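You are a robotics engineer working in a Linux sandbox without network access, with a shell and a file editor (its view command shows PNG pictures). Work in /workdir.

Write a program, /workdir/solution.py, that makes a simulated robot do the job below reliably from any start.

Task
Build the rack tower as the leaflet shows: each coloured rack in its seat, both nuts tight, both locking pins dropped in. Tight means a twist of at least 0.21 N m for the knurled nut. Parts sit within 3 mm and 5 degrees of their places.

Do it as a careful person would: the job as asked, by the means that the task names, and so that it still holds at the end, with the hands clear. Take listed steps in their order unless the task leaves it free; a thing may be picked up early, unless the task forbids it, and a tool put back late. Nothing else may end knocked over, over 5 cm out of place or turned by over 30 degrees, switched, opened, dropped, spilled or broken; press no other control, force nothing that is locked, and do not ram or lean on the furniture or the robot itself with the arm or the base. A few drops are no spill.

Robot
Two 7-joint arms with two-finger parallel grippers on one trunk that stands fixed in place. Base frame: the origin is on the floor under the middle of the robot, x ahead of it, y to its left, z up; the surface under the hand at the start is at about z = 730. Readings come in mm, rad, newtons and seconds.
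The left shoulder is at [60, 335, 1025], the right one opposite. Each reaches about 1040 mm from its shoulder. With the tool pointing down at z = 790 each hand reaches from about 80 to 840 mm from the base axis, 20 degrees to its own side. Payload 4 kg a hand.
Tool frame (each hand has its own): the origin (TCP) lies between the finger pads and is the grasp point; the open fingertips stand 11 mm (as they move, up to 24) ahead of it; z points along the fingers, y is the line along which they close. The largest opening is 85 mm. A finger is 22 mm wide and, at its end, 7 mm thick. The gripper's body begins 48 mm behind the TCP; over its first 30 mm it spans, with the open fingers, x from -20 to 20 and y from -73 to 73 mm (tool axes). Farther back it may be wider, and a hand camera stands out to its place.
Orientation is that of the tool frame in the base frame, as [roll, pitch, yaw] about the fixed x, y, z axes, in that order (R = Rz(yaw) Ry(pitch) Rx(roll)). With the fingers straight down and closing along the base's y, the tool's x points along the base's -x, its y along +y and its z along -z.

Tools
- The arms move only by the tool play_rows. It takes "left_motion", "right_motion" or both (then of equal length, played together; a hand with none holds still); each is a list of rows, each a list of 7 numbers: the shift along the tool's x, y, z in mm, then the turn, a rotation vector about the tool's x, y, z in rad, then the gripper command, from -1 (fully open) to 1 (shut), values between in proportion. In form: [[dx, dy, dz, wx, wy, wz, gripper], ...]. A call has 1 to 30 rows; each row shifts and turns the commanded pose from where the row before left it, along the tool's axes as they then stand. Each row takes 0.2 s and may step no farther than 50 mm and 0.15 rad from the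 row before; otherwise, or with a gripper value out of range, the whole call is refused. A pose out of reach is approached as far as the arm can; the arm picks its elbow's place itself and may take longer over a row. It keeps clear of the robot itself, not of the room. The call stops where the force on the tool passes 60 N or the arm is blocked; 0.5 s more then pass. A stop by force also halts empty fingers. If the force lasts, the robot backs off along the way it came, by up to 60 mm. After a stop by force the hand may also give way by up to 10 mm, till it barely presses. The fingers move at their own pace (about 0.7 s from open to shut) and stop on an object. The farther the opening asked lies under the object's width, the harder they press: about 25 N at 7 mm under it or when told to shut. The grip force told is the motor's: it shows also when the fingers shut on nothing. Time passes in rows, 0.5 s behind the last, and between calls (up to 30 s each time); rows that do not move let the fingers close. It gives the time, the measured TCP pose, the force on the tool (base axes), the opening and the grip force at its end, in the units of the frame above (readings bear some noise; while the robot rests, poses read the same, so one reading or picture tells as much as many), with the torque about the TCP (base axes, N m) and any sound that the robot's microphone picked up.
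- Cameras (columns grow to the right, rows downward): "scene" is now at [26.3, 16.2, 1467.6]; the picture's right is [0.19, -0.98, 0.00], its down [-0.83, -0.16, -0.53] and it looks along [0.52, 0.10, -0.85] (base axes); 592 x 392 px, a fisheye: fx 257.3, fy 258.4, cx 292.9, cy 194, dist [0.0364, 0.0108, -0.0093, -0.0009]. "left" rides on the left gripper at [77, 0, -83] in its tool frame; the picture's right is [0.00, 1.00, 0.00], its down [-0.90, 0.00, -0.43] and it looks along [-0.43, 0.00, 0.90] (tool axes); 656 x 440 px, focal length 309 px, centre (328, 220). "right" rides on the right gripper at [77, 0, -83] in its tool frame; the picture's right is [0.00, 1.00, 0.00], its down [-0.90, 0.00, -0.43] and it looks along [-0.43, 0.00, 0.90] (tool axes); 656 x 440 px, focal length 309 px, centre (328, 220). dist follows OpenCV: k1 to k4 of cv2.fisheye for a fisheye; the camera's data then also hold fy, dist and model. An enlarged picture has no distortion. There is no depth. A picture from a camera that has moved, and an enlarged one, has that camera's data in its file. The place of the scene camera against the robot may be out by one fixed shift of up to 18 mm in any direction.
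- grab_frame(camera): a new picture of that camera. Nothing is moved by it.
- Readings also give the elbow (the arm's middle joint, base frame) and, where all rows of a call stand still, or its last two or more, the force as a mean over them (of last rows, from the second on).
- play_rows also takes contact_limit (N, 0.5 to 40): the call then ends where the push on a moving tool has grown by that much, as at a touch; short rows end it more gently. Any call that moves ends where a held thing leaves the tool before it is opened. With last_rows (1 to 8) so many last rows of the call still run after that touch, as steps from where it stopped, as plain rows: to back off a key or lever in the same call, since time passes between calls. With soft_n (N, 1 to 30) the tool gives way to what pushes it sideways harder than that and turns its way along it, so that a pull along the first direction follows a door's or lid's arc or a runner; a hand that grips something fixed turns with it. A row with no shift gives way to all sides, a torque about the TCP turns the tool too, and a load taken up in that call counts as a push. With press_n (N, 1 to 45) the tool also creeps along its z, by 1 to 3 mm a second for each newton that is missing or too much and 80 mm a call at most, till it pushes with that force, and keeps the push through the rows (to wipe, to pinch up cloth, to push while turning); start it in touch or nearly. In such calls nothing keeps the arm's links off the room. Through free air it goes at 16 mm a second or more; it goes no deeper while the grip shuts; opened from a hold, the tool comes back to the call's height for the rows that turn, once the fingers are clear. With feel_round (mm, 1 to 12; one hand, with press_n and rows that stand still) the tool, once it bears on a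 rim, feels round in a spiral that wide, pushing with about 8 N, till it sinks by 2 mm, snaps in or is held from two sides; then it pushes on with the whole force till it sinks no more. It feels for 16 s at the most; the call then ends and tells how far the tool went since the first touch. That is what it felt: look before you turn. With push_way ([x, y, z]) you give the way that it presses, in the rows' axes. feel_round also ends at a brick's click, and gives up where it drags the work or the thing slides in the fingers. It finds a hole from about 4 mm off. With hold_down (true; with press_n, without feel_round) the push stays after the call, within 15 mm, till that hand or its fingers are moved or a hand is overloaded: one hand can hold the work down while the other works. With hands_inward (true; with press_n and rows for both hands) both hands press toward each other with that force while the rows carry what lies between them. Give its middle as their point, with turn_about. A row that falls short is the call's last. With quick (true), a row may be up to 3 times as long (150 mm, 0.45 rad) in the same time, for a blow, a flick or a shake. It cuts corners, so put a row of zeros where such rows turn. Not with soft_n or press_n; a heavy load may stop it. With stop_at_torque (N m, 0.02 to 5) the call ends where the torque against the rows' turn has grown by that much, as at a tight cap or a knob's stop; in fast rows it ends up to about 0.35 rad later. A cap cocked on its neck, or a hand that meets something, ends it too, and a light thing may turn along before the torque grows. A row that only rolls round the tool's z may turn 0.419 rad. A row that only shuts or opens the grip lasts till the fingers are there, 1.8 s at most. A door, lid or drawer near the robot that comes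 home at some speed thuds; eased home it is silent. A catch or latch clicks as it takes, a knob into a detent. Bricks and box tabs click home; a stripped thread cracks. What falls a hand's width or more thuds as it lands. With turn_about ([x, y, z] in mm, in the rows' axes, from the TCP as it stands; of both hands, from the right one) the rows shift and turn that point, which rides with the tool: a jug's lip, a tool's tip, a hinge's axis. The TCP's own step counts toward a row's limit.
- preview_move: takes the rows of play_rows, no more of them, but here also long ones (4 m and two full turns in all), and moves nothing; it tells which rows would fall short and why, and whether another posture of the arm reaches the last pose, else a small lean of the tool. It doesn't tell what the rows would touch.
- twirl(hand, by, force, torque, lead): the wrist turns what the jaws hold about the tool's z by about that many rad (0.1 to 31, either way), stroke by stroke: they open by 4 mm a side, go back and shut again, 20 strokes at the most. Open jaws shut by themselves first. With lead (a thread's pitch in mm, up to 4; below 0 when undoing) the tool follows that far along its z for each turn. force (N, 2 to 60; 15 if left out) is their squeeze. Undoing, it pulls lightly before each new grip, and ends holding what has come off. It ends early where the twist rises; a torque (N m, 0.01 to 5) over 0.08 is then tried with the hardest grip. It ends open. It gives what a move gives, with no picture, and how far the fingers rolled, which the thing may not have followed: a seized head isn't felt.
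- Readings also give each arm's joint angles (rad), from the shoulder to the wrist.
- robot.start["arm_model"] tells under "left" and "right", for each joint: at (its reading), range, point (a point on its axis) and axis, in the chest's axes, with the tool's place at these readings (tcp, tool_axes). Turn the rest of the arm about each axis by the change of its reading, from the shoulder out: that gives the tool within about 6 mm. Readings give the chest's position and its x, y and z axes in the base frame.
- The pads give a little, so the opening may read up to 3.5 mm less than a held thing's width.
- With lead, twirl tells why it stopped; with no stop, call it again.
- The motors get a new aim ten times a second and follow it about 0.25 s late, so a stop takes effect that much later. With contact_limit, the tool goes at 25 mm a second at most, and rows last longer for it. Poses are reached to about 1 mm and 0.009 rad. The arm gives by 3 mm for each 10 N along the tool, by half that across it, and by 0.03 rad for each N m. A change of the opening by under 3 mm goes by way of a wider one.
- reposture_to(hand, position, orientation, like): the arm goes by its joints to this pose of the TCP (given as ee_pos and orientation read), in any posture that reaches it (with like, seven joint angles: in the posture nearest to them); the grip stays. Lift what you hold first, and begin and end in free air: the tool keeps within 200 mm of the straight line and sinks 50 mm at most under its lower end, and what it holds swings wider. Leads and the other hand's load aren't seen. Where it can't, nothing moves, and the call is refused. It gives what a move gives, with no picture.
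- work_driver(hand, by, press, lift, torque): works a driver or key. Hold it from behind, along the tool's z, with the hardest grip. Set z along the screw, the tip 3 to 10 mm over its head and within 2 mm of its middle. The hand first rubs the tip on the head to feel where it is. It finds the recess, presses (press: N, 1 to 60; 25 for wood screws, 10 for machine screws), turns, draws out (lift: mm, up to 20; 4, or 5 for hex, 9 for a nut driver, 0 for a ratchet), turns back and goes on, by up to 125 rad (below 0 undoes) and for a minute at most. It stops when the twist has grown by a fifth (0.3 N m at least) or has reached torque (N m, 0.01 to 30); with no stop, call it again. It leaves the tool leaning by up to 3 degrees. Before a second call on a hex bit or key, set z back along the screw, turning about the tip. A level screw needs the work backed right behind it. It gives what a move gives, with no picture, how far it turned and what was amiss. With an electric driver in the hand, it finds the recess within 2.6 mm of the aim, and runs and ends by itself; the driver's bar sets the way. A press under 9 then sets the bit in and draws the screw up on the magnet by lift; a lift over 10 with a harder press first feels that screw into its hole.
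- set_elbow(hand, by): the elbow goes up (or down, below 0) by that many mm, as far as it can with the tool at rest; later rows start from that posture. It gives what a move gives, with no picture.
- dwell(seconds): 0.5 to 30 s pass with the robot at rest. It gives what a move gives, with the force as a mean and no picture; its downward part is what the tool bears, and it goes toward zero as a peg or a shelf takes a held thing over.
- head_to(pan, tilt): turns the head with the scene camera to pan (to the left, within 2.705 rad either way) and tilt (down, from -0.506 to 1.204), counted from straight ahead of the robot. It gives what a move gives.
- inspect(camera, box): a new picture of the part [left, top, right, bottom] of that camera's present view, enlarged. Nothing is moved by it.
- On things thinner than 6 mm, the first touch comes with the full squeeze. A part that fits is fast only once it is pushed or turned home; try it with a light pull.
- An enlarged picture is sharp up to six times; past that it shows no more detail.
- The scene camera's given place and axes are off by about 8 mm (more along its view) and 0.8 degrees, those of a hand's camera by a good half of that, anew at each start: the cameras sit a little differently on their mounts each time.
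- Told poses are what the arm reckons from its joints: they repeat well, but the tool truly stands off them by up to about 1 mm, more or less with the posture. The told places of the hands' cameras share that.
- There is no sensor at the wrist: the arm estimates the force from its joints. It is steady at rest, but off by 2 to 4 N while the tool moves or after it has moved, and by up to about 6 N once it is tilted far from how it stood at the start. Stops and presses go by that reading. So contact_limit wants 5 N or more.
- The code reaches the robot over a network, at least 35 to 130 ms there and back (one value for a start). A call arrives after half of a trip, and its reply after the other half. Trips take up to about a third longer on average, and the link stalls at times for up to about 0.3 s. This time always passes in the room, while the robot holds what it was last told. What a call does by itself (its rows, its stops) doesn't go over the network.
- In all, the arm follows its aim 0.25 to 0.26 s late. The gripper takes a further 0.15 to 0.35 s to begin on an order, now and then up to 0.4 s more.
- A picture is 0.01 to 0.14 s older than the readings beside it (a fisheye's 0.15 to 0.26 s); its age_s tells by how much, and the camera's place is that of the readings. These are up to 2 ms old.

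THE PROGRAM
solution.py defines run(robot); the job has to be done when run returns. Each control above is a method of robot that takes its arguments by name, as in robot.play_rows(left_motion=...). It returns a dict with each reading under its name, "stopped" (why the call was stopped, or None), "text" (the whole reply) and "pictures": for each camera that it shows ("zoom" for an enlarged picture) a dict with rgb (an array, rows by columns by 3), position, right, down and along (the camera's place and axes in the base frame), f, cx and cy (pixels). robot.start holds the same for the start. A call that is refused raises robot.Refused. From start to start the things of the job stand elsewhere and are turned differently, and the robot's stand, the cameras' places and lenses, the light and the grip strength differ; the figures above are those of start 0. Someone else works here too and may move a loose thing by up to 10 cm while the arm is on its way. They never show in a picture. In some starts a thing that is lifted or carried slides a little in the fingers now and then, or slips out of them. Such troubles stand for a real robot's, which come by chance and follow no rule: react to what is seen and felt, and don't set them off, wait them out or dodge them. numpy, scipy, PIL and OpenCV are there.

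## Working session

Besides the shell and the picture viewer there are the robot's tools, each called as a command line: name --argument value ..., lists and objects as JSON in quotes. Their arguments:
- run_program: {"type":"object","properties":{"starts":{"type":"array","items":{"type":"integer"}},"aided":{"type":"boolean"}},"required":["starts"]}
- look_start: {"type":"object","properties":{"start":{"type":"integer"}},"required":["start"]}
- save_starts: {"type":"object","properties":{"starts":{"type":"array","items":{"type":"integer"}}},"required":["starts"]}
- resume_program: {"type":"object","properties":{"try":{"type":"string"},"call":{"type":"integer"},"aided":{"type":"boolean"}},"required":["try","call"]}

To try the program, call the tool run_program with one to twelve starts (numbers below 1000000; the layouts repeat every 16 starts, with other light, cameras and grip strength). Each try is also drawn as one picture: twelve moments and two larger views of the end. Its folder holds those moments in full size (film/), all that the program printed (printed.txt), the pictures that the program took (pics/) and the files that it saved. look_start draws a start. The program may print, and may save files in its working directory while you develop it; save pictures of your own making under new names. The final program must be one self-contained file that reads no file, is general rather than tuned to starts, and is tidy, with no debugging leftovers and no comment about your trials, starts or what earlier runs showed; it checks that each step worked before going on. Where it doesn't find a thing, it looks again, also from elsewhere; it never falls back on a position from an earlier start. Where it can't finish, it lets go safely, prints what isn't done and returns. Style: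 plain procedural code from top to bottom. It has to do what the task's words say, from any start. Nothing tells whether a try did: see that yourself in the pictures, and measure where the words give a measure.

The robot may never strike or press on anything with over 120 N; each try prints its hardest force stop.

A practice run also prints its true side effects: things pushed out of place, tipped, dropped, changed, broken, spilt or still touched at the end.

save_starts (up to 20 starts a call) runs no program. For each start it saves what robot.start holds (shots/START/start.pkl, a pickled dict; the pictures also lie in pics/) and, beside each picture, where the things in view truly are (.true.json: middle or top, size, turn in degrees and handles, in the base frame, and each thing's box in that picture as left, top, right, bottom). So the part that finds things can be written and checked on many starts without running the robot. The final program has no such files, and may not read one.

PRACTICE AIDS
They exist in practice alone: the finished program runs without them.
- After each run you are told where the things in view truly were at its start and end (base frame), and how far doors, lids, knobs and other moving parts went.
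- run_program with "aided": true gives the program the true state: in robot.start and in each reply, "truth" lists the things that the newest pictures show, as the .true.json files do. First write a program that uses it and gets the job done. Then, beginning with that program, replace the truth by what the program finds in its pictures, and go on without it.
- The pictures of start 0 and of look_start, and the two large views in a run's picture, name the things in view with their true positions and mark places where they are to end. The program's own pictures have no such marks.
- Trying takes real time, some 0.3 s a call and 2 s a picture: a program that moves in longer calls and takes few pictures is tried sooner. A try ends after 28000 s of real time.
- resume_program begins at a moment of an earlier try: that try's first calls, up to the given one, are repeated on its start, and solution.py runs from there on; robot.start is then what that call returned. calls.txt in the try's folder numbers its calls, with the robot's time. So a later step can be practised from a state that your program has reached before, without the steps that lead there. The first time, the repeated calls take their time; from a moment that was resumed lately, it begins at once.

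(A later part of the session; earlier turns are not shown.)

```bash
cd /workdir; cat src/f_plan.py src/g_move.py
```

```text
# ------------------------------------------------------------------ room to move

FIELD = np.array([[-200, -1000], [1300, 1000]])
MARGINS = (2, 6, 12, 26)
LIFT, HOVER, RELEASE = 35, 70, 10


def cells(points):
    index = np.rint((points[..., :2] - FIELD[0]) / CELL).astype(int)
    return np.clip(index, 0, ((FIELD[1] - FIELD[0]) / CELL).astype(int) - 1)


def relief(others):
    """Height maps of the table and the given solids, one widened by each of the MARGINS."""
    heights = np.full(cells(FIELD[1]) + 1, TABLE_Z, np.float32)
    for solids, pose in others:
        for row in solids:
            corners = cells(place_of(pose, surface([np.r_[row[:6], 0]], 1000)))
            window = tuple(slice(low, high + 1) for low, high in zip(corners.min(0), corners.max(0)))
            spots = np.mgrid[window].reshape(2, -1).T * CELL + FIELD[0]
            patch = heights_over(spots, solids_at([(row[None], pose)]), TABLE_Z)
            heights[window] = np.maximum(heights[window], patch.reshape(heights[window].shape))
    return [cv2.dilate(heights, cv2.getStructuringElement(cv2.MORPH_ELLIPSE, (margin + 1, margin + 1)))
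            for margin in MARGINS]


def clearance(poses, points, heights):
    """For each pose, how far the points that ride with it stay above a height map."""
    poses = np.asarray(poses, np.float32)
    world = points.astype(np.float32) @ poses[:, :3, :3].swapaxes(1, 2) + poses[:, None, :3, 3]
    index = cells(world)
    return (world[..., 2] - heights[index[..., 0], index[..., 1]]).min(1)


@cache
def gripper_skin(*openings):
    """Points on the fingers at these openings, and points on the rest of the gripper."""
    fingers = [gripper_solids(opening)[1:FINGER_SOLIDS] for opening in openings]
    solids = gripper_solids(openings[0])
    return (np.vstack([surface(each[[0, 1, 8, 9]], 6) for each in fingers] + [surface(fingers[0], 12)]),
            surface(np.vstack([solids[:1], solids[FINGER_SOLIDS:]]), 12))


def raised(tool, rise):
    """A tool pose moved upward along its finger pads."""
    up = np.array([0, 0, 1]) - tool[2, 1] * tool[:3, 1]
    return frame(rise * up / (norm(up) + 1e-9)) @ tool


def tool_costs(hand, tools, openings, rises, maps):
    """What it costs a hand to come down by the rises onto each tool pose; infinite where it can't."""
    lean = np.arccos(np.clip(-tools[:, 2, 2], -1, 1))
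    cost = np.where((lean < rad(75)) & (np.abs(tools[:, 2, 1]) < 0.65), 0.5 * lean ** 2 + tools[:, 2, 1] ** 2, np.inf)
    above = np.array([raised(tool, rise) for tool, rise in zip(tools, np.broadcast_to(rises, len(tools)))])
    for poses in (tools, above):
        keep = np.isfinite(cost)
        if keep.any():
            cost[keep] += postures(hand, poses[keep])[1] / 2
    fingers, body = gripper_skin(*openings)
    for poses, points, heights, gap, price in (
            (tools, fingers, maps[0], 0.8, np.inf), (tools, body, maps[1], 5, np.inf),
            (above, fingers, maps[0], 0.8, np.inf), (above, body, maps[1], 5, np.inf),
            (tools, fingers, maps[1], 0.8, 0.5), (tools, body, maps[2], 10, 0.5), (tools, body, maps[0], 45, 0.2)):
        keep = np.flatnonzero(np.isfinite(cost))
        if len(keep):
            cost[keep[clearance(poses[keep], points, heights) < gap]] += price
    return cost


# ------------------------------------------------------------------ grips and plans

ROUGH = 2


def grips(cost, width, gap, bearings, leans, low, inset=10.0, offsets=(0,), rolls=(0,), axes=UPRIGHT):
    """Tool poses in a part's frame, with the fingertips down to the height low and inset past what they hold.

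    A grip that costs ROUGH or more serves only to bring the part to a better place.
    """
    tip, found = finger_tip(width), []
    for bearing, lean, offset, roll in product(rad(bearings), rad(leans), offsets, rad(rolls)):
        across = np.sign(lean) * (11 - inset)
        height = low + inset * np.cos(lean) + (11 + abs(across)) * abs(np.sin(lean))
        pose = (axes @ turn("z", bearing) @ pointing((offset, 0, height), 0, lean) @ turn("x", roll)
                @ shift(-across, 0, inset - tip))
        found.append({"cost": cost + abs(offset) / 50 + 3 * abs(roll), "pose": pose, "width": width,
                      "opening": min(width + 2 * gap, 85)})
    return found


def tipped(height, axis, degrees):
    """The axes of a part that is tipped about a point of its own axis."""
    return shift(z=height) @ turn(axis, rad(degrees))


GRIPS = {
    "rack": (grips(0, 53, 11, [90], [0, 12, -12, 25, -25], 7, offsets=(0, 10, -10))
             + grips(1, 53, 5, [90], [0, 15, -15, 35, -35], 8, offsets=(0, 11, -11, 24, -24))
             + grips(1.5, 53, 7, [90], [0, 15, -15], 13, offsets=(0, 11, -11))
             + grips(2, 53, 16, [90], [0, 15, -15, 30, -30], 13, rolls=(10, -10))
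             + grips(2, 53, 16, [90], [0, 15, -15, 30, -30], 18, rolls=(19, -19))
             + grips(2, 72, 7, [0], [0, 20, -20, 45, -45], 25)
             + [grip for degrees in (45, -45, 135, -135)
                for grip in grips(2.5, 53, 10, [90], [0], -10, axes=tipped(19, "x", degrees))]),
    "shelf": (grips(0, 5, 11, [0, 180], [0, 15, -15, 30, -30], 12)
              + grips(2, 5, 14, [0, 180], [0, 20, -20], 18, rolls=(12, -12, 24, -24))),
    "top plate": (grips(0, 10, 11, [90, -90], [0, 15, -15, 30, -30], 17)
                  + grips(2, 10, 12, [90, -90], [0, 20, -20], 21, rolls=(12, -12, 24, -24))),
    "spacer": (grips(0, 20, 11, [0], [0, 15, 25, 55], 14)
               + grips(0.4, 20, 10, [0], [55], 10, inset=5.4)
               + grips(0.7, 20, 10, [0], [68], 10, inset=5.4)
               + grips(1.2, 20, 5, [0], [0, 25, 55, 68], 16, inset=7)
               + grips(1.5, 20, 5, [0], [55, 68], 10, inset=5.4)
               + grips(2, 20, 8, [0], [-25, -42, -55, -68], 10, inset=5.4)
               + grips(2.5, 20, 5, [0], [0], -4, inset=4, offsets=(0, 14), axes=tipped(21, "y", 90))
               + grips(2, SPACER, 9, [0], [0, 20, -20, 35, -35], -7.5, inset=5, axes=tipped(21, "x", 90))
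               + grips(2.5, SPACER, 5, [0], [0], -2, offsets=(9, -9), axes=tipped(21, "x", 90))),
    "nut": (grips(0, 30, 10, [0], [0], 5) + grips(1, 30, 5, [0], [0], 8)
            + grips(2, 30, 8, [0], [20, -20, 35, -35, 50, -50], 3, inset=7)
            + grips(2.5, 30, 5, [0], [0, 20, -20], 9, inset=5)
            + grips(2.5, 30, 5, [0], [0], -5, inset=5, offsets=(0, 7, -7), axes=tipped(11.5, "y", 90))
            + grips(2.5, 30, 8, [0], [45, -45], -10, inset=5, axes=tipped(11.5, "y", 180))),
    "pin": (grips(0, 15, 10, [0], [0, 12, 24], 162) + grips(1, 15, 8, [0], [55, 68], 161.5, inset=4.4)
            + grips(2, 15, 8, [0, 180], [0, 20, 35], -5.5, inset=4, axes=tipped(169, "y", 90)))}

SPINS = [turn("z", angle) for angle in rad(np.arange(0, 360, 15))]
SYMMETRIES = {"rack": SPINS[::12], "shelf": SPINS[:1], "top plate": SPINS[:1], "nut": SPINS, "pin": SPINS,
              "spacer": SPINS + [shift(z=SPACER) @ turn("x", np.pi) @ spin for spin in SPINS]}


def takings(kind, pose, maps, failed=()):
    """Every hand and grip that can take a thing, with the turn of its pose that suits it; the cheapest first.

    Tool poses like those that have failed cost more.
    """
    found, poses = [], pose @ np.array(SYMMETRIES[kind])
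    for hand, grip in product(HANDS, GRIPS[kind]):
        tools = poses @ grip["pose"]
        costs = tool_costs(hand, tools, (grip["opening"], grip["width"]), LIFT, maps)
        for other, tool in failed:
            costs += [(0.8 + 0.7 * (other == hand)) * np.exp(-apart(tool, each)[1] / 0.5) for each in tools]
        if np.isfinite(costs.min()):
            found.append({"cost": costs.min() + grip["cost"], "hand": hand, "grip": grip, "pose": poses[costs.argmin()]})
    return sorted(found, key=lambda taking: taking["cost"])


def best_put(hand, kind, goal, grip, maps, near=None):
    """The cost of putting a held thing at a goal, and its pose when it is let go."""
    shorts = np.repeat(goal["shorts"], len(SYMMETRIES[kind]))
    poses = np.array([shift(z=short) @ goal["pose"] @ same for short in goal["shorts"] for same in SYMMETRIES[kind]])
    tools = poses @ grip["pose"]
    costs = tool_costs(hand, tools, (grip["width"] + RELEASE, grip["width"]), goal["rise"] - shorts, maps) + shorts / 20
    if near is not None:
        costs += [0.1 * apart(near, tool)[1] for tool in tools]
    return costs.min(), poses[costs.argmin()]


def best_move(kind, options, goal, maps, bound=np.inf):
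    """The best of the ways to take a thing that also bring it to the goal, or None."""
    best = None
    for option in options:
        if option["cost"] < bound and not (goal["seat"] and option["grip"]["cost"] >= ROUGH):
            cost = option["cost"] + best_put(option["hand"], kind, goal, option["grip"], maps)[0]
            if cost < bound:
                bound, best = cost, dict(option, cost=cost, goal=goal)
    return best


def free_spots(kind, lie, yaws, base, maps):
    """Goals on the mat, with room around them, where a thing can lie for a while; the handiest first."""
    places = [(x, y, yaw) for x in range(MAT_X[0] + 27, MAT_X[1], 25) for y in range(-375, 376, 25)
              for yaw in range(0, max(yaws) + 1, 45)]
    poses = base @ np.array([shift(x, y) @ turn("z", rad(yaw)) for x, y, yaw in places])
    sole = place_of(lie, MODELS[kind]["skin"][::3]) * (1, 1, 0)
    free = (clearance(poses, sole, maps[2]) > -1) & (clearance(poses, sole, 2 * base[2, 3] - maps[0]) > -1)
    bother = (np.abs(poses[:, 1, 3] - 0.3 * base[1, 3]) + 2 * np.abs(poses[:, 0, 3] - 450)
              + 200 * (clearance(poses, sole, maps[3]) < -10))
    spots = []
    for pose in poses[free][bother[free].argsort()]:
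        if len(spots) < 30 and all(np.dot(apart(pose, other), (1 / 80, 1)) > 0.7 for other in spots):
            spots.append(pose)
    return [{"pose": pose @ lie, "rise": LIFT, "shorts": [0, 2, 4], "seat": False} for pose in spots]


def plan_move(thing, goal, base, maps, later=None):
    """How to bring a thing toward its goal: straight there, or else first to a free spot. None if neither works.

    With later, the height maps of a later time, the thing goes to a spot that will still serve then.
    """
    kind = thing["kind"]
    options = takings(kind, thing["pose"], maps, thing["failed"])
    best = None if later else best_move(kind, options, goal, maps)
    for lie, _, _, yaws in LIES[kind]:
        if not options or best and best["cost"] < max(5, options[0]["cost"] + 4 * (not best["goal"]["seat"])):
            break
        for spot in free_spots(kind, lie, yaws, base, later or maps):
            bound = best["cost"] - 1 if best else np.inf
            first = best_move(kind, options, spot, maps, bound)
            if first:
                second = best_move(kind, takings(kind, spot["pose"], later or maps), goal, maps, bound - first["cost"])
                cost = first["cost"] + 1 + (second["cost"] if second else 15 + 3 * lean_of(lie))
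                best = dict(first, cost=cost) if cost < bound + 1 else best
                if cost < options[0]["cost"] + 3.5:
                    break
    return best


# ------------------------------------------------------------------ the leaflet's steps

LEVELS = (("blue", "red"), ("yellow", "green"), ("white", "pink"))
COVERS = (("shelf", SHELF), ("shelf", SHELF), ("top plate", TOP_PLATE))


def leaflet_steps():
    """The parts in their order: kind, name, and the place in the base's frame."""
    steps, z = [], BASE_TOP
    for colours, pocket, (cover, thickness) in zip(LEVELS, POCKETS, COVERS):
        steps += [("spacer", "spacer", (0, side * ROD_Y, z)) for side in BOTH]
        steps += [("rack", colour + " rack", (0, side * SEAT_Y, z - pocket)) for colour, side in zip(colours, BOTH)]
        steps.append((cover, cover, (0, 0, z + SPACER)))
        z += SPACER + thickness
    steps += [("nut", "nut", (0, side * ROD_Y, z)) for side in BOTH]
    return steps + [("pin", "pin", (PIN_X, side * SEAT_Y, z - 160)) for side in BOTH]


def seat_goal(kind, place, base):
    """A seat in the tower: how high a part must rise to be clear of it, and how far short it may be let go."""
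    return {"pose": base @ shift(*place), "rise": {"rack": 28, "pin": 175}.get(kind, ROD_TOP + 15 - place[2]),
            "shorts": [0, 12, 24, 36] if kind == "spacer" else [0, 3], "seat": True}


# ------------------------------------------------------------------ moving and looking

CAMERA = shift(77, 0, -83) @ turn("y", rad(-25.5))


def tool_of(job, hand):
    axes = Rotation.from_euler("xyz", job.now[hand + "_orientation"]).as_matrix()
    return job.errors[hand][0] @ frame(job.now[hand + "_ee_pos"], axes)


def joints_of(job, hand):
    return np.array(job.now[hand + "_joint angles"])


def width_of(job, hand):
    return job.now[hand + "_gripper_width"]


def scene(job, without=None):
    """The solids of all that is known to stand on the table, the board first."""
    return job.fixed + [(MODELS[thing["kind"]]["solids"], thing["pose"]) for thing in job.things
                        if thing is not without and thing["state"] != "held"]


def rows_through(job, hand, poses):
    rows, start = [], tool_of(job, hand)
    for goal in poses:
        distance, angle = apart(start, goal)
        count = int(np.ceil(max(distance / 49, angle / 0.148) - 1e-3))
        way, spin = goal[:3, 3] - start[:3, 3], rotation_vector(inv(start) @ goal)
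        for _ in range(count):
            row = np.r_[way @ start[:3, :3], spin] / count
            start = start @ small(row)
            rows.append([*map(float, row), 1 - 2 * job.opening[hand] / 85])
    return rows


def play(job, hand, rows, **options):
    """Play rows; gives why they were stopped, or None."""
    for first in range(0, len(rows), 30):
        job.now = job.robot.play_rows(**{hand + "_motion": rows[first:first + 30]}, **options)
        if job.now["stopped"]:
            return job.now["stopped"]
    return None


def move(job, hand, *poses, **options):
    return play(job, hand, rows_through(job, hand, poses), **options)


def set_fingers(job, hand, opening):
    job.opening[hand] = opening
    play(job, hand, [[0.0] * 6 + [1 - 2 * opening / 85]])


def route(job, hand, goal):
    """Tool poses that follow an even turn of the joints to the goal, lifted over all that is in the way."""
    now = joints_of(job, hand)
    change = posture(hand, goal, now) - now
    error = step_of(inv(tool_at(hand, now)) @ tool_of(job, hand))

    def path(count):
        return [tool_at(hand, now + share * change) @ small((1 - share) * error) for share in np.linspace(0, 1, count + 1)]

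    fine = path(20)
    poses = path(int(np.ceil(20 * max(max(np.divide(apart(a, b), (44, 0.135))) for a, b in zip(fine, fine[1:])) + 0.01)))
    points = list(gripper_skin(5 * round(max(job.opening[hand], width_of(job, hand)) / 5)))
    if job.held and job.held["hand"] == hand:
        points.append(place_of(job.held["pose"], MODELS[job.held["thing"]["kind"]]["skin"]))
    heights = relief(scene(job))[3]
    for _ in range(3):
        need = np.pad(np.maximum(20 - clearance(poses, np.vstack(points), heights), 0), 1)
        hump = np.minimum(np.maximum.accumulate(need)[2:], np.maximum.accumulate(need[::-1])[:1:-1])
        poses = [within_reach(hand, shift(z=rise) @ pose) if rise else pose for rise, pose in zip(hump, poses)]
    return poses + [goal]


def change_posture(job, hand, goal):
    """Go by the joints, high above everything, to a place over the goal."""
    def aloft(tool):
        return within_reach(hand, shift(z=max(ALOFT + 140 * bool(job.held) - tool[2, 3], 0)) @ tool)

    move(job, hand, shift(z=40) @ tool_of(job, hand), aloft(tool_of(job, hand)))
    told = inv(job.errors[hand][0]) @ aloft(goal)
    job.now = job.robot.reposture_to(hand=hand, position=told[:3, 3].tolist(),
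                                     orientation=Rotation.from_matrix(told[:3, :3]).as_euler("xyz").tolist(),
                                     like=posture(hand, goal).tolist())


ALOFT = 1100


def travel(job, hand, goal):
    """Bring a hand through free air to a pose. Gives whether it got there."""
    other = HANDS[hand == "left"]
    if apart(tool_of(job, other), parking(other))[0] > 30 and apart(goal, parking(hand))[0] > 0:
        park(job, other)
    for _ in range(6):
        rows = rows_through(job, hand, route(job, hand, goal))
        if not rows:
            return True
        if any("fall short" in key for key in job.robot.preview_move(**{hand + "_motion": rows[:30]})):
            change_posture(job, hand, goal)
        elif play(job, hand, rows[:30]):
            return False
        distance, angle = apart(tool_of(job, hand), goal)
        if distance < 8 and angle < 0.05:
            return True
    return False


def parking(hand):
    return pointing((330, 520 * SIDE[hand], 1120), rad(20 * SIDE[hand]))


def park(job, hand):
    return travel(job, hand, parking(hand))


def look(job, hand):
    job.now = job.robot.dwell(seconds=0.5)
    picture = job.robot.grab_frame(camera=hand)["pictures"][hand]
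    return corrected(job, make_view(picture, hand, tool_of(job, hand), width_of(job, hand)))


def corrected(job, view):
    """A view with the errors of its arm and its camera's mount taken out."""
    offset, mount = job.errors[view["hand"]]
    view.pop("open", None)
    return dict(view, camera=offset @ view["told"] @ mount)


def look_at(job, hand, target, wishes):
    """Views of a point, as near as the arm can get to each wish: bearing (None: straight on), lean and distance."""
    views, maps = [], relief(scene(job))
    straight = np.arctan2(*(target - shoulder(hand))[1::-1])
    job.opening[hand] = 85
    for swing, lean, distance in wishes:
        options = list(product((1, 0.6, 0.3), (0, 10, -10, 20, -20, 35), (0, 60, 120)))
        tools = []
        for share, more, farther in options:
            tool = pointing((0, 0, 0), 0 if swing is None else straight + share * rad(swing), rad(lean + more))
            tools.append(frame(target - place_of(tool @ CAMERA, (0, 0, distance + farther))) @ tool)
        costs = tool_costs(hand, np.array(tools), (85,), 0, maps[2:] + maps[3:])
        costs += [2 - 2 * share + abs(more) / 10 + farther / 40 for share, more, farther in options]
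        if np.isfinite(costs.min()) and travel(job, hand, tools[costs.argmin()]):
            views.append(look(job, hand))
    return views
```

```bash
cd /workdir; cat src/h_job.py; cat dev/debug.py; cat dev/mk.py dev/lg.sh dev/par.sh dev/sub.py
```

```text
# ------------------------------------------------------------------ keeping stock

KIT = {"leaflet": 1, "shelf": 2, "top plate": 1, "rack": 6, "spacer": 6, "nut": 2, "pin": 2}
HOLDER = [shift(x, -406, 4) for x in (24, 84)]
UNKNOWN = (np.array([box((420, 1200), (-700, 800), (TABLE_Z, 935))]), UPRIGHT)


def middle_of(thing):
    return place_of(thing["pose"], MODELS[thing["kind"]]["middle"])


def forget(job, thing):
    job.things = [other for other in job.things if other is not thing]


def sweep(job, hand):
    """Views of one hand's half of the table."""
    spots = ((350, 130), (560, 130), (770, 130), (770, 420), (560, 420), (350, 420))
    return [view for x, y in spots for view in
            look_at(job, hand, np.array([x, 50 + SIDE[hand] * y, TABLE_Z]), [(None, 24, 410)])]


def take_stock(job, views, area=AREA):
    """Forget the loose things that the views don't bear out, and look in the area for all that are missing."""
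    for thing in [thing for thing in job.things if thing["state"] == "loose"]:
        share, count = support(MODELS[thing["kind"]], thing["pose"], showing(views, middle_of(thing), 4), scene(job, thing))
        if count > 40 and share < 0.4:
            forget(job, thing)
    for slot in job.base @ np.array(HOLDER):
        if not any(thing["kind"] == "pin" and apart(thing["pose"], slot)[0] < 20 for thing in job.things):
            pose, share = refine("pin", slot, views, scene(job))
            if share > 0.45:
                job.things.append({"kind": "pin", "name": "pin", "pose": pose, "state": "loose"})
    missing = {kind: count - sum(thing["kind"] == kind for thing in job.things) for kind, count in KIT.items()}
    found = [{"kind": kind, "name": kind, "pose": pose, "state": "loose"}
             for kind, pose, _ in find_things(missing, views, scene(job), area)]
    racks = [thing for thing in found if thing["kind"] == "rack"]
    names = [name for name in COLOURS if all(thing["name"] != name + " rack" for thing in job.things)]
    if racks:
        tones = [colour_of(MODELS["rack"], rack["pose"], showing(views, middle_of(rack), 6), scene(job)) for rack in racks]
        gaps = np.array([[norm(tone / tone.max() - COLOURS[name]) for name in names] for tone in tones])
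        for row, column in zip(*linear_sum_assignment(gaps)):
            racks[row]["name"] = names[column] + " rack"
    job.things += found


def first_survey(job):
    """Find the base, measure the cameras against it and take stock. Gives whether that worked."""
    views, base = [], None
    for hand in HANDS * 2:
        views += sweep(job, hand)
        base = find_base(views) if base is None else base
        if base is not None:
            views += look_at(job, hand, place_of(base, (0, 0, 50)), [
                (90 * SIDE[hand], 10, 330), (0, 50, 330), (0, 0, 350), (-90 * SIDE[hand], 10, 330)])
            measured = calibrate(views, base) if views[0]["hand"] != hand or len(views) > 20 else None
            if measured:
                job.base, job.errors = measured
                job.fixed = [(BOARD, job.base), (MODELS["base"]["solids"], job.base)]
                take_stock(job, [corrected(job, view) for view in views])
                return True
    return False


def look_around(job, hand, place):
    """Take stock anew near a place."""
    target = np.r_[place[:2], TABLE_Z + 20]
    take_stock(job, look_at(job, hand, target, [(0, 25, 330), (60, 5, 330), (0, 45, 330)]), around(frame(target), 190))


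def look_everywhere(job):
    take_stock(job, sweep(job, "left") + sweep(job, "right"))


# ------------------------------------------------------------------ taking and putting

def track(job, thing, view):
    """A thing's pose as a close view shows it, and its support."""
    model, others = MODELS[thing["kind"]], scene(job, thing)
    if thing["state"] == "built":
        pose = fit(model, thing["pose"], [view], others, (1, 1, 0.1, 0.002, 0.002, 0.01), (4, 3, 2, 1.5, 1))
    else:
        pose = settled(model, thing["pose"], [view], others, (6, 4, 3, 2, 1.5, 1))
    return pose, support(model, pose, [view], others)[0]


def holding(job):
    return width_of(job, job.held["hand"]) > max(job.held["grip"]["width"] - 6, 0.6)


def take(job, thing, plan):
    """Look closely at a thing, grip it and lift it. Gives whether it is in the hand."""
    hand, grip = plan["hand"], plan["grip"]
    thing["pose"] = plan["pose"]
    job.opening[hand] = grip["opening"]
    if not travel(job, hand, within_reach(hand, raised(thing["pose"] @ grip["pose"], HOVER))):
        return False
    pose, share = track(job, thing, look(job, hand))
    if share < 0.45:
        forget(job, thing)
        look_around(job, hand, middle_of(thing))
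        return False
    if thing["kind"] in ("spacer", "nut", "pin"):
        pose = pose @ turn("z", -yaw_of(inv(thing["pose"]) @ pose))
    distance, angle = apart(pose, thing["pose"])
    thing["pose"] = pose
    if distance > 6 or angle > 0.15:
        return False
    tool = pose @ grip["pose"]
    stopped = move(job, hand, raised(tool, LIFT), tool, contact_limit=12)
    if not stopped or apart(tool_of(job, hand), tool)[0] < 3:
        set_fingers(job, hand, 0)
        in_tool = inv(tool_of(job, hand)) @ pose
        job.held = {"thing": thing, "hand": hand, "grip": grip, "pose": inv(grip["pose"])}
        if holding(job) and width_of(job, hand) < grip["width"] + (12 if grip["cost"] >= ROUGH else 2):
            thing["state"] = "held"
            move(job, hand, shift(z=LIFT + 15 * (thing["kind"] == "pin")) @ tool_of(job, hand))
            return True
        job.held = None
        set_fingers(job, hand, grip["opening"])
    move(job, hand, raised(tool_of(job, hand), LIFT))
    look_around(job, hand, middle_of(thing))
    return False


def in_hand(job, view):
    """The pose of the held thing in the tool frame, and its support. A slide has to show, the more so the odder it is."""
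    kind, tool = job.held["thing"]["kind"], view["tool"]
    model, before = HELD_MODELS[kind], tool @ job.held["pose"]
    up = raised(tool, 1)[:3, 3] - tool[:3, 3]
    pads = frame(place_of(tool, (0, 0, 14)), np.column_stack([np.cross(tool[:3, 1], up), tool[:3, 1], up]))
    tilts = (0,) if kind in ("pin", "nut") else (0, -0.06, 0.06)

    def fitted(across, down, tilt):
        start = pads @ small((across, 0, -down, 0, tilt, 0)) @ inv(pads) @ before
        sigma = (0.3, 0.1, 0.3, 0.005 if kind == "pin" else 0.002, 0.004 if len(tilts) > 1 else 1e-4, 0.002)
        pose = fit(model, start, [view], [], sigma, (3, 2, 1.5, 1, 1), pads)
        x, _, z, _, angle, _ = step_of(inv(pads) @ pose @ inv(before) @ pads)
        share = support(model, pose, [view], [])[0]
        return share - 0.025 * abs(x) - 0.006 * abs(z) - 0.03 * max(z, 0) - abs(angle), inv(tool) @ pose, share

    best = fitted(0, 0, 0)
    for starts, enough in ((product((0, -2.5, 2.5), (0, 3.5, 7, 11), tilts), 0.75),
                           (product((0, -6, 6), (0, 7, 14, 19), [k * tilt for k in (1, 3, 5) for tilt in tilts]), 0.45)):
        if best[2] < enough:
            slid = max((fitted(*start) for start in set(starts)), key=lambda entry: entry[0])
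            best = slid if slid[0] > best[0] + 0.03 else best
    return best[1:]


def carrier_of(job, kind, goal):
    """The part of the tower that has the seat of a goal."""
    plates = [thing for thing in job.things if thing["state"] == "built" and thing["kind"] in ("shelf", "top plate")]
    return plates[-1] if plates and kind in ("rack", "pin") else None


def seat_error(job, kind, goal, view):
    """The shift that brings a goal onto its seat as a view shows it."""
    carrier = carrier_of(job, kind, goal)
    model = MODELS[carrier["kind"] if carrier else "base"]
    meant = carrier["goal"] if carrier else job.base
    others = [entry for entry in scene(job, carrier) if entry[0] is not model["solids"] or carrier]
    others.append((MODELS[kind]["solids"], view["tool"] @ job.held["pose"]))
    guess = carrier["pose"] if carrier else job.base
    pose = fit(model, guess, [view], others, (0.25, 0.25, 0.05, 1e-4, 1e-4, 1e-3 if carrier else 1e-4), (2, 1.5, 1))
    seat = place_of(pose @ inv(meant), goal["pose"][:3, 3])
    return shift(*(seat - goal["pose"][:3, 3])[:2])


def line_up(job, goal):
    """Hold the thing over its goal, checked by the camera. Gives the pose that it is to be let go in, or None."""
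    held = job.held
    hand, kind = held["hand"], held["thing"]["kind"]
    maps, error, seen = relief(scene(job)), UPRIGHT, False
    for _ in range(5):
        grip = dict(held["grip"], pose=inv(held["pose"]))
        cost, aim = best_put(hand, kind, goal, grip, maps, tool_of(job, hand))
        if not np.isfinite(cost):
            return None
        aim = error @ aim
        above = shift(z=goal["rise"] - (middle_of(dict(held["thing"], pose=aim))
                                        - middle_of(dict(held["thing"], pose=goal["pose"])))[2]) @ aim @ grip["pose"]
        distance, angle = apart(tool_of(job, hand), above)
        if distance < 12 and angle < 0.15:
            move(job, hand, above)
        elif not travel(job, hand, above):
            return None
        if not holding(job):
            return None
        if seen and distance < 3 and angle < 0.04:
            return aim
        view = look(job, hand)
        held["pose"], share = in_hand(job, view)
        seen = True
        if goal["seat"]:
            error = seat_error(job, kind, goal, view)
    return None


def height_left(job, aim):
    """How far the held thing still is above its aim."""
    middle = MODELS[job.held["thing"]["kind"]]["middle"]
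    return (place_of(tool_of(job, job.held["hand"]) @ job.held["pose"], middle) - place_of(aim, middle))[2]


def screw_down(job, hand):
    """Turn the held nut down its rod. Gives whether it got tight."""
    for _ in range(3):
        job.now = job.robot.twirl(hand=hand, by=31, lead=1.25, torque=0.32)
        if "torque" in str(job.now["stopped"]) or "twist" in job.now["text"]:
            return True
    return False


def put(job, goal):
    """Lower the held thing onto its goal and let go. Gives whether it is there."""
    hand, thing, grip = job.held["hand"], job.held["thing"], job.held["grip"]
    for attempt in range(4):
        aim = line_up(job, goal)
        if aim is None:
            return False
        above = tool_of(job, hand)
        move(job, hand, shift(z=-1.5) @ aim @ inv(job.held["pose"]), contact_limit=10)
        left = height_left(job, aim)
        if not holding(job):
            return False
        if left < (15 if thing["kind"] == "nut" or not goal["seat"] else 2.5):
            break
        move(job, hand, above)
    else:
        return False
    if thing["kind"] == "nut" and goal["seat"]:
        screw_down(job, hand)
    set_fingers(job, hand, grip["width"] + RELEASE)
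    job.held = None
    thing.update(pose=goal["pose"], goal=goal["pose"], state="built" if goal["seat"] else "loose")
    move(job, hand, within_reach(hand, shift(z=max(above[2, 3] - tool_of(job, hand)[2, 3], 50)
                                               if thing["kind"] != "pin" else 50) @ tool_of(job, hand)))
    pose, share = track(job, thing, look(job, hand))
    thing["pose"] = pose
    return True


def set_aside(job):
    """Free the hand: put the held thing on a free spot, or look for it if it has slipped out."""
    hand, thing = job.held["hand"], job.held["thing"]
    maps = relief(scene(job))
    grip = dict(job.held["grip"], pose=inv(job.held["pose"]))
    spots = (spot for spot in free_spots(thing["kind"], job.base, maps)
             if best_put(hand, thing["kind"], spot, grip, maps)[0] < 4)
    for spot in islice(spots, 3):
        if holding(job) and put(job, spot):
            return True
    if holding(job):
        return False
    forget(job, thing)
    job.held = None
    look_around(job, hand, tool_of(job, hand)[:3, 3])
    return True


def build(job, kind, name, place):
    """Bring a part to its seat. Gives whether that worked."""
    goal = seat_goal(kind, place, job.base)
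    for _ in range(6):
        plans = []
        for thing in job.things:
            if thing["name"] == name and thing["state"] == "loose":
                plan = plan_move(kind, thing["pose"], goal, job.base, relief(scene(job, thing)))
                plans += [(plan, thing)] if plan else []
        if not plans:
            look_everywhere(job)
            continue
        plan, thing = min(plans, key=lambda entry: entry[0]["cost"])
        if take(job, thing, plan) and not put(job, plan["goal"]) and not set_aside(job):
            return False
        if thing["state"] == "built":
            return True
    return False


def run(robot):
    job = SimpleNamespace(robot=robot, now=robot.start, errors={hand: (UPRIGHT, UPRIGHT) for hand in HANDS},
                          opening=dict.fromkeys(HANDS, 85), base=None, fixed=[UNKNOWN], things=[], held=None)
    if first_survey(job):
        for step in leaflet_steps():
            if not build(job, *step):
                print("Not done:", step)
                return
    for hand in HANDS:
        park(job, hand)


# ---- practice only
import pickle, time, traceback, os
from PIL import Image
np.set_printoptions(precision=2, suppress=True, linewidth=200)
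_L = open('log.txt', 'w'); _S = SimpleNamespace(n=0, job=None, truth=[], calls=0)
def _log(*a): print(f"{_S.job.now['time']:.0f}" if _S.job else '', *a, file=_L, flush=True)
def _d(a, b): s = step_of(inv(a) @ b); return np.r_[s[:3], np.degrees(s[3:])].round(1)
def _w(a, b): return np.r_[b[:3, 3] - a[:3, 3], np.degrees(rotation_vector(b @ inv(a)))].round(1)
class _Spy:
    def __init__(s, r): s.r = r; s.start = r.start; s.Refused = r.Refused
    def __getattr__(s, k):
        def f(**kw):
            try: o = getattr(s.r, k)(**kw)
            except s.r.Refused as e: _log('REFUSED', k, str(e)[:300]); raise
            _S.calls += 1
            if k == 'grab_frame': _S.pic = o['pictures'][kw['camera']]; _S.truth = o.get('truth', [])
            elif k == 'preview_move':
                if any('fall short' in x for x in o): _log('PREVIEW', o['text'][:300].replace('\n', ' '))
            elif k != 'dwell':
                h = kw.get('hand') or ('left' if 'left_motion' in kw else 'right')
                opt = {a: b for a, b in kw.items() if 'motion' not in a and a not in ('position', 'orientation', 'like')}
                snd = [x for x in o['text'].split('\n') if 'sound' in x.lower() or 'hear' in x.lower()]
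                if opt or o['stopped'] or snd: _log('  #%d' % _S.calls, k, opt, 'F', np.array(o[h + '_wrist_force']), 'w', o[h + '_gripper_width'], o['stopped'] or '', *snd)
                if k not in ('play_rows', 'reposture_to') or 'press_n' in kw: _log('   TEXT', ' | '.join(x for x in o['text'].split('\n') if not x.startswith(('left_', 'right_', 'chest', 'head', 'time')))[:700])
            return o
        return f
def _wrap(name, after):
    inner = globals()[name]
    def outer(*a, **k):
        t = time.process_time(); r = inner(*a, **k); after(r, time.process_time() - t, *a, **k); return r
    globals()[name] = outer
def _look(v, dt, job, hand):
    _S.n += 1; p = dict(_S.pic); p['reading'] = {a: b for a, b in job.now.items() if a not in ('pictures', 'text')}; p.pop('rgb')
    Image.fromarray(_S.pic['rgb']).save(f'v{_S.n:03}.png', compress_level=1)
    p.update(camera=v['camera'], tool=v['tool'], truth=_S.truth, state=_state(job)); pickle.dump(p, open(f'v{_S.n:03}.pkl', 'wb'))
def _state(job): return {k: v for k, v in vars(job).items() if k not in ('robot', 'now')}
def _true(kind, pose):
    mid = place_of(pose, MODELS[kind]['middle']); T = [t for t in _S.truth if kind in t['name']]
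    if not T: return ''
    t = min(T, key=lambda t: norm(mid - t['centre'])); return f"true{(t['centre'] - mid).round(0)} tilt {t['tilt']}"
_wrap('look', _look)
_wrap('track', lambda r, dt, job, thing, *a, **k: _log(f' v{_S.n} track', thing['name'], thing['pose'][:3, 3].round(), _w(thing['pose'], r[0]), f'sup {r[1]:.2f}', _true(thing['kind'], r[0])))
_wrap('in_hand', lambda r, dt, job, view: _log(f' v{_S.n} in_hand', _w(shift(z=-14) @ job.held['pose'] @ inv(job.held['pose']) @ shift(z=14), shift(z=-14) @ r[0] @ inv(job.held['pose']) @ shift(z=14)), f'sup {r[1]:.2f} {dt:.1f}s', _true(job.held['thing']['kind'], view['tool'] @ r[0])))
_wrap('seat_error', lambda r, dt, *a: _log('  seat', r[:3, 3].round(2)))
_wrap('height_left', lambda r, dt, job, aim: _log('  left', round(r, 1), 'off', _w(aim, tool_of(job, job.held['hand']) @ job.held['pose'])))
_wrap('travel', lambda r, dt, job, hand, goal: (not r or abs(joints_of(job, hand) - posture(hand, goal, joints_of(job, hand))).max() > 0.8) and _log('  travel', hand, r, goal[:3, 3].round(), _w(goal, tool_of(job, hand)), joints_of(job, hand)))
_wrap('take_stock', lambda r, dt, job, views, *a: _log('STOCK', len(views), 'views', f'{dt:.0f}s', {k: n - sum(t['kind'] == k for t in job.things) for k, n in KIT.items() if n != sum(t['kind'] == k for t in job.things)}))
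_take, _build, _run, _first = take, build, run, first_survey
def take(job, thing, plan):
    g = plan['grip']; _log('take', thing['name'], thing['pose'][:3, 3].round(), plan['hand'], f"cost {plan['cost']:.1f}", 'lean', np.degrees(rotation_vector(g['pose'] @ turn('x', np.pi))).round(), 'seat' if plan['goal']['seat'] else f"relay {plan['goal']['pose'][:3, 3].round()}")
    r = _take(job, thing, plan); _log('  took', r, 'w', width_of(job, plan['hand'])); return r
def build(job, *step):
    _S.step += 1
    if _S.step <= RESUME.get('step', 0): return True
    if _S.step > RESUME.get('last', 99): return False
    _log(f'== step {_S.step} call {_S.calls}', step); pickle.dump(_state(job), open(f'step{_S.step}.pkl', 'wb')); return _build(job, *step)
def first_survey(job):
    _S.job = job; _S.step = 0
    if RESUME.get('state'):
        vars(job).update(pickle.loads(RESUME['state'])); job.fixed = [(BOARD, job.base), (MODELS['base']['solids'], job.base)]; return True
    r = _first(job); _log('base', r and job.base[:3, 3], r and [step_of(e[0])[:3] for e in job.errors.values()]); return r
def run(robot):
    try: _run(_Spy(robot))
    except Exception: _log(traceback.format_exc()); print(traceback.format_exc()[-600:])
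    _log('END cpu', round(time.process_time()), 'calls', _S.calls, 'views', _S.n)
import sys,glob
# mk.py [final] | [last=N] [from=runs/xxx step=N]
a=dict(x.split('=') for x in sys.argv[1:] if '=' in x); src=''.join(open(f).read() for f in sorted(glob.glob('/workdir/src/*.py')))
if 'final' not in sys.argv:
    R={}
    if 'last' in a: R['last']=int(a['last'])
    if 'from' in a:
        R['state']=open(f"{a['from']}/step{a['step']}.pkl",'rb').read(); R['step']=int(a['step'])-1
        print([l for l in open(a['from']+'/log.txt') if f"== step {a['step']} " in l])
    src+=f'\nRESUME={R!r}\n'+open('/workdir/dev/debug.py').read()
open('/workdir/solution.py','w').write(src); compile(src,'solution.py','exec')
#!/bin/bash
# lg.sh run fromstep [tostep]
awk -v a=$2 -v b=${3:-99} '/== step/{s=$4} s+0>=a && s+0<=b' /workdir/runs/$1/log.txt | sed -E 's/ +/ /g; s/\[ /[/g; s/ \]/]/g; s/stopped in row ([0-9]+) \((left|right) hand\): the force on the tool changed.*/TOUCH/; s/play_rows \{.contact_limit.: ([0-9]+)\}/c\1/; s/-0\.([] ])/0\1/g; s/([0-9])\.([] ])/\1\2/g' | cut -c1-${W:-170}
#!/bin/bash
# par.sh script args... : splits args in two halves
cd /workdir; s=$1; shift; a=("$@"); n=$(( (${#a[@]}+1)/2 ))
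export OMP_NUM_THREADS=1 OPENBLAS_NUM_THREADS=1
python3 $s "${a[@]:0:$n}" > /tmp/a.txt 2>&1 &
python3 $s "${a[@]:$n}" > /tmp/b.txt 2>&1; wait; cat /tmp/a.txt /tmp/b.txt
def sub(p,*pairs):
    p='/workdir/'+p; s=open(p).read()
    for a,b in pairs:
        if isinstance(a,tuple): i=s.index(a[0]); a=s[i:s.index(a[1],i)] if a[1] else s[i:]
        assert s.count(a)==1,(p,a[:60],s.count(a)); s=s.replace(a,b)
    open(p,'w').write(s)
```

```bash
cd /workdir; cat dev/t_plan.py dev/t_find.py dev/t_base.py dev/data.py dev/rv.py dev/tools.py; ls dev runs
```

```text
from data import *
use(globals(),'abcdef')
CLOTH=np.array([box((40,200),(-730,-470),(-8,50))])
for s in map(int,sys.argv[1:]):
    d=pickle.load(open(f'/workdir/dev/cal/{s}.pkl','rb')); base=d['base']; f,_=pickle.load(open(f'dev/cal/f{s}.pkl','rb')); B,truth=truth_of(s)
    things=[dict(kind=k,name=k,pose=p,built=False) for k,p,_ in f if k!='spacer']+[dict(kind='pin',name='pin',pose=base@shift(x,-406,4),built=False) for x in (24,84)]
    for t in truth:
        if 'spacer' in t['name']: things.append(dict(kind='spacer',name='spacer',pose=true_pose(t,[(BOARD,base)])[1],built=False))
    for t in things:
        if t['kind']=='rack': t['name']=min([x for x in truth if 'rack' in x['name']],key=lambda x:norm(x['centre']-t['pose'][:3,3]))['name'].replace('half ','')
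    out=f'{s}:'; t0=time.time()
    for kind,name,place in leaflet_steps():
        goal=seat_goal(kind,place,base)
        for rep in range(4):
            plans=[]
            for t in things:
                if t['name']==name and not t['built']:
                    maps=relief([(BOARD,base),(MODELS['base']['solids'],base)]+[(MODELS[o['kind']]['solids'],o['pose']) for o in things if o is not t])
                    p=plan_move(dict(t,failed=[]),goal,base,maps)
                    if p: plans.append((p['cost'],id(t),t,p,maps))
                    if p and p['cost']<2.2: break
            if not plans:
                t=[t for t in things if t['name']==name and not t['built']][0]; pickle.dump((s,things,things.index(t) if 0 else [o is t for o in things].index(True),base,goal),open(f'/tmp/fail_{s}_{name}.pkl','wb')); out+=f" FAIL[{name} {t['pose'][:3,3].round()} {np.degrees(lean_of(t['pose'])):.0f}]"; t['pose']=goal['pose']; t['built']=True; break
            c,_,t,p,maps=min(plans); put=best_put(p['hand'],kind,p['goal'],p['grip'],maps)[1]
            out+=f" {name[:2]}{p['hand'][0].upper()}{c:.1f}"+(f"/{np.degrees(lean_of(p['grip']['pose']@turn('x',np.pi))):.0f}" if kind=='spacer' else '')
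            t['pose']=p['goal']['pose']
            if p['goal'] is goal:
                t['built']=True; sh=min(put[2,3],place_of(put,(0,0,42))[2])-goal['pose'][2,3]; out+=f'+{sh:.0f}' if sh>1 else ''; break
            out+='>'
    print(out,f'{time.time()-t0:.0f}s',flush=True)
from data import *
use(globals(),'abcdef')
NAME={'shelf':'tower shelf','top plate':'tower top plate','rack':'half rack','spacer':'tower spacer','pin':'locking pin'}
for s in map(int,sys.argv[1:]):
    views,base,m=calibrated(s); B,truth=truth_of(s); out=f'{s}'
    others=[(BOARD,base),(MODELS['base']['solids'],base)]; t0=time.time()
    f=find_things({'leaflet':1,'shelf':2,'top plate':1,'rack':6,'spacer':6,'nut':2},views,others); last=None; tones=[]
    for kind,p,sup in sorted(f,key=lambda e:e[0]):
        if kind!=last: out+=f' |{kind[:3]}'; last=kind
        T=[t for t in truth if NAME.get(kind,'?') in t['name']]; mid=place_of(p,MODELS[kind]['middle'])
        out+=f' {sup*100:.0f}'
        if kind=='nut' and lean_of(p)>.1: out+=f'[{np.degrees(lean_of(p)):.0f} {p[:2,2].round(1)}]'
        tone=colour_of(MODELS[kind],p,showing(views,mid,6),others)
        if T:
            t=min(T,key=lambda t:norm(mid-t['centre'])); d=norm(mid-t['centre']); out+='' if d<2.5 else f'(+{d:.0f})'
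            if kind=='rack' and colour_name(tone) not in t['name']: out+='COL'
            tones.append((t['name'],tone))
        else: tones.append((kind,tone))
    for x in (24,84):
        p,sup=refine('pin',base@shift(x,-406,4),views,others); out+=f' pin {sup*100:.0f}/{np.degrees(lean_of(p)):.0f}'
    print(out,f'n={len(f)} {time.time()-t0:.0f}s'); pickle.dump((f,tones),open(f'dev/cal/f{s}.pkl','wb'))
from data import *
use(globals(),'abcde')
for s in map(int,sys.argv[1:]):
    views=views_of(s); B,truth=truth_of(s); t=time.time()
    b=find_base([v for v in views if '/s_' in v['name']]); t1=time.time()
    base,m=calibrate(views,b); t2=time.time()
    for v in views: v['camera']=m[v['hand']][0]@v['told']@m[v['hand']][1]
    print(s,(b[:2,3]-B[:2]).round(),base[:3,3]-[B[0],B[1],738],round(np.degrees(yaw_of(base)),2),round(support(MODELS['base'],base,views,[])[0],2),[m[h][1][:3,3].round(1) for h in m],[m[h][0][:3,3].round(1) for h in m],round(t1-t,1),round(t2-t1,1))
    pickle.dump(dict(cams=[v['camera'] for v in views],base=base,mounts=m),open(f'dev/cal/{s}.pkl','wb'))
import sys,time; sys.path.insert(0,'/workdir/dev')
from tools import *
def run_of(s): return f'/workdir/runs/00{7+(s>7)}_start{s}'
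def views_of(s): return [loadv(f[:-4]) for f in sorted(glob.glob(run_of(s)+'/[cs]_*.pkl'))]
def truth_of(s):
    B,truth=pickle.load(open(run_of(s)+'/truth.pkl','rb')); out=[]
    for t in truth:
        if not any(o['name']==t['name'] and np.linalg.norm(np.subtract(o['centre'],t['centre']))<6 for o in out): out.append(t)
    return B,out
def calibrated(s):
    views=views_of(s); d=pickle.load(open(f'/workdir/dev/cal/{s}.pkl','rb'))
    for v,c in zip(views,d['cams']): v['camera']=c
    return views,d['base'],d['mounts']
KIND={'tower shelf':'shelf','tower top plate':'top plate','tower spacer':'spacer','locking pin':'pin'}
def true_pose(t,others):
    g=sys.modules['tools'].G; kind=KIND.get(t['name'],'rack'); M=g['MODELS'][kind]; R=g['turn']('z',np.radians(t['yaw']+90))
    if kind=='spacer' and t['tilt']>45: R=g['turn']('z',np.radians(t['yaw']))@g['turn']('y',np.pi/2)
    P=g['shift'](*t['centre'])@R@g['shift'](*-M['middle'])
    if kind in('rack','shelf','top plate') and t['tilt']>0:
        for _ in range(3):
            P=g['at_rest'](M,P,others[:1]); P=g['shift'](*(t['centre']-g['place_of'](P,M['middle']))[:2])@P
    return kind,P
from data import *
use(globals(),'abcdefgh')
def lv(run,n):
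    path=f'/workdir/runs/{run}/v{n:03}'; v=loadv(path); p=pickle.load(open(path+'.pkl','rb')); v['camera']=p['camera']; v['tool']=p['tool']
    v['gripper']=(v['gripper'][0],p['tool']); v['truth']=p['truth']; job=SimpleNamespace(**p['state']); job.now=p['reading']
    if job.base is not None: job.fixed=[(BOARD,job.base),(MODELS['base']['solids'],job.base)]
    return v,job
def raw(v,box=(178,60,478,360),scale=2,gain=.6):
    return cv2.resize((255*(v['rgb'][box[1]:box[3],box[0]:box[2]]/255)**gain).astype('u1'),None,fx=scale,fy=scale,interpolation=cv2.INTER_CUBIC)
import pickle, glob, json, sys, os
import numpy as np, cv2
from PIL import Image
np.set_printoptions(precision=3,suppress=True,linewidth=170)
def _x(): pass
def source(parts):
    return ''.join(open(f).read() for f in sorted(glob.glob('/workdir/src/*.py')) if os.path.basename(f)[0] in parts)
def use(g,parts='abcdefghijklmnop'):
    exec(compile(source(parts),'/workdir/dev/all.py','exec'),g); open('/workdir/dev/all.py','w').write(source(parts)); globals()['G']=g
def loadv(path):
    p=pickle.load(open(path+'.pkl','rb')); p['rgb']=np.array(Image.open(path+'.png').convert('RGB')); s=p['reading']
    h=min(('left','right'),key=lambda h:np.linalg.norm(p['position']-s[h+'_ee_pos']))
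    T=G['frame'](s[h+'_ee_pos'],G['Rotation'].from_euler('xyz',s[h+'_orientation']).as_matrix())
    v=G['make_view'](p,h,T,s[h+'_gripper_width']); v['name']=path; v['reading']=s; return v
def draw(v,items,others=[],scale=2,crop=None,gain=1.0):
    im=cv2.resize((255*(v['rgb']/255)**gain).astype('u1'),None,fx=scale,fy=scale,interpolation=cv2.INTER_CUBIC)
    al=[]
    for model,pose in items:
        _,uv,_,_=G['seen_edges'](model,pose,v,others); al.append(uv)
        for u in (uv+.5)*scale-.5: cv2.circle(im,(int(round(u[0]*8)),int(round(u[1]*8))),7,(255,40,0) if not model.get('red') else (0,255,0),-1,cv2.LINE_AA,3)
    if crop is not None and len(np.vstack(al)):
        uv=np.vstack(al)*scale; lo=np.maximum(uv.min(0)-crop,0).astype(int); hi=(uv.max(0)+crop).astype(int); im=im[lo[1]:hi[1],lo[0]:hi[0]]
    return im
def sheet(ims,out,cols=2,size=None):
    if size: ims=[cv2.resize(i,None,fx=min(size[0]/i.shape[1],size[1]/i.shape[0]),fy=min(size[0]/i.shape[1],size[1]/i.shape[0]),interpolation=cv2.INTER_AREA) for i in ims]
    w=max(i.shape[1] for i in ims);h=max(i.shape[0] for i in ims)
    M=np.zeros((h*((len(ims)+cols-1)//cols),w*cols,3),'u1')
    for k,i in enumerate(ims): M[(k//cols)*h:(k//cols)*h+i.shape[0],(k%cols)*w:(k%cols)*w+i.shape[1]]=i
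    Image.fromarray(M).save(out)
def drawm(v,items,others=[],scale=3,crop=15,gain=0.8):
    "green: supported edge points, red: not"
    im=cv2.resize((255*(v['rgb']/255)**gain).astype('u1'),None,fx=scale,fy=scale,interpolation=cv2.INTER_CUBIC); al=[np.zeros((0,2))]
    for model,pose in items:
        m=G['match_edges'](model,pose,v,others,1.2)
        if not m: continue
        uv=m['target']-m['normal']*m['offset'][:,None]; al.append(uv); ok=m['weight']*(np.abs(m['offset'])<np.maximum(1,.7*m['scale']))
        for u,o in zip((uv+.5)*scale-.5,ok): cv2.circle(im,(int(round(u[0]*8)),int(round(u[1]*8))),9,(0,255,0) if o>.5 else (255,0,0),-1,cv2.LINE_AA,3)
    uv=np.vstack(al)*scale
    if crop is not None and len(uv):
        lo=np.maximum(uv.min(0)-crop*scale,0).astype(int); hi=(uv.max(0)+crop*scale).astype(int); im=im[lo[1]:hi[1],lo[0]:hi[0]]
    return im
dev:
E_006_start0.pkl
E_006_start9.pkl
all.py
cal
collect.py
data.py
debug.py
fix1.py
geo1.py
geo2.py
geo3.py
hv.py
leaf1.py
lg.sh
lib0.py
lib1.py
lib2.py
mk.py
mont.py
par.sh
rv.py
sub.py
t1.py
t2.py
t_14.py
t_base.py
t_cal.py
t_cal2.py
t_cal3.py
t_cal4.py
t_cand.py
t_dim.py
t_dim2.py
t_dim3.py
t_f2.py
t_fail.py
t_find.py
t_fing.py
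t_hr.py
t_hr2.py
t_ih.py
t_ih2.py
t_ih3.py
t_ih4.py
t_ih5.py
t_leaf.py
t_miss.py
t_pin.py
t_plan.py
t_show.py
t_slide.py
t_sp.py
t_z.py
tools.py
util.py

runs:
002_start0
003_start1
003_start12
003_start14
003_start2
003_start21
003_start3
003_start4
003_start9
004_start0
005_start1
006_start0
006_start9
007_start0
007_start1
007_start2
007_start3
007_start4
007_start5
007_start6
007_start7
008_start10
008_start11
008_start12
008_start13
008_start14
008_start15
008_start8
008_start9
009_start0
010_start0
011_start0
012_start0
012_start1
012_start10
012_start11
012_start14
012_start3
012_start5
012_start9
```

```bash
cd /workdir; time dev/par.sh dev/t_plan.py 0 1 2 3 4 5 6 7 8 9 10 11 12 13 14 15
```

```text
0: spR1.3/55 spR1.2/55 blR0.4 reL0.1 shL0.0 spR1.2/55 spR1.3/55 yeR0.2 grR0.1 shL0.0 spL0.0/0 spL0.3/25 whR0.1 piR0.1 toL0.0 nuL0.0 nuR0.0 piR0.2 piR0.0 4s
1: spR1.2/55 spR1.3/55 blR0.1 reL0.1 shL0.5 spR1.3/55 spL1.2/55 yeR0.1 grR0.1 shL0.0 spL0.2/0 spR2.4/25 whR0.1 piL0.0 toL0.0 nuL0.0 nuL3.2> nuL0.0 piR0.0 piR0.0 4s
Traceback (most recent call last):
  File "/workdir/dev/t_plan.py", line 23, in <module>
    t=[t for t in things if t['name']==name and not t['built']][0]; pickle.dump((s,things,things.index(t) if 0 else [o is t for o in things].index(True),base,goal),open(f'/tmp/fail_{s}_{name}.pkl','wb')); out+=f" FAIL[{name} {t['pose'][:3,3].round()} {np.degrees(lean_of(t['pose'])):.0f}]"; t['pose']=goal['pose']; t['built']=True; break
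      ~~~~~~~~~~~~~~~~~~~~~~~~~~~~~~~~~~~~~~~~~~~~~~~~~~~~~~~~~^^^
IndexError: list index out of range
8: spL1.3/55 spL1.3/55 blL0.1 reR0.1 shL0.1 spR1.4/25 spR1.2/55 yeR0.1 grR0.0 shL0.1 spR0.2/25 spR0.0/0 whR0.0 piL0.1 toL0.2 nuL0.0 nuR0.0 piR0.2 piR0.0 4s
9: spR1.6/55 spL1.5/55 blL0.4 reL1.3 shL0.0 spR1.3/55 spL1.3/55 yeL0.0 grR1.2+3 shL0.0 spL0.0/0 spL0.3/15 whR3.8> whL0.1 piL0.2 toL1.4> toL0.0 nuL0.0 nuL16.8> nuL16.0> nuL16.0> nuL16.0> piR2.0 piR0.2 22s
10: spR1.2/55 spL1.2/55 blR0.1 reR0.1 shL0.0 spR1.3/55 spL1.1/55 yeR0.1 grR0.0 shL0.0 spL1.5/55 spR4.5/90> spL1.3/55 whR0.3 piR0.1 toL1.5 nuL0.0 nuR0.0 piR0.2 piR0.0 9s
11: spL1.5/55 spR1.2/55 blR0.1 reL0.1 shL0.0 spR1.4/25 spL1.0/55 yeR0.2 grR0.1 shL0.0 spR2.9/55 spR3.0/68 whR0.0 piL0.0 toL4.6> toL0.0 nuL0.0 nuR0.0 piR0.2 piR0.0 6s
12: spR1.5/55 spL1.1/55 blR0.1 reL0.0 shL0.0 spL1.4/55 spL1.6/68 yeR0.1 grR0.1 shL0.0 spR0.2/25 spL0.2/25 whR0.1 piL0.1 toL0.0 nuR0.2 nuR0.0 piR0.0 piR0.0 4s
13: spL1.8/55 spR1.4/55 blR0.0 reR0.0 shL0.0 spR1.4/55 spR1.9/55 yeR0.1 grR0.1 shL0.0 spL0.0/0 spL0.3/15 whR0.1 piL0.1 toL0.0 nuL0.0 nuR0.0 piR0.0 piR0.0 4s
14: spL1.4/55 spL1.5/55 blL0.6 reL0.1 shL0.0 spR1.2/55 spR1.3/55 yeR0.6 grL0.1 shL0.0 spL0.0/0 spR4.5/55> spL0.0/0 whL0.2 piL0.1 toL0.0 nuL0.0 nuL0.0 piL0.5 piR0.2 4s
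15: spL1.6/55 spR1.4/55 blL0.1 reL0.1 shL0.0 spL1.2/55 spR1.1/55 yeR0.2 grL0.1 shL0.0 spL0.1/0 spL3.0/68 whL0.2 piL0.1 toL0.0 nuL0.0 nuR0.0 piL0.2 piR0.2 4s
real	0m56.664s
user	1m5.693s
sys	0m0.464s
```

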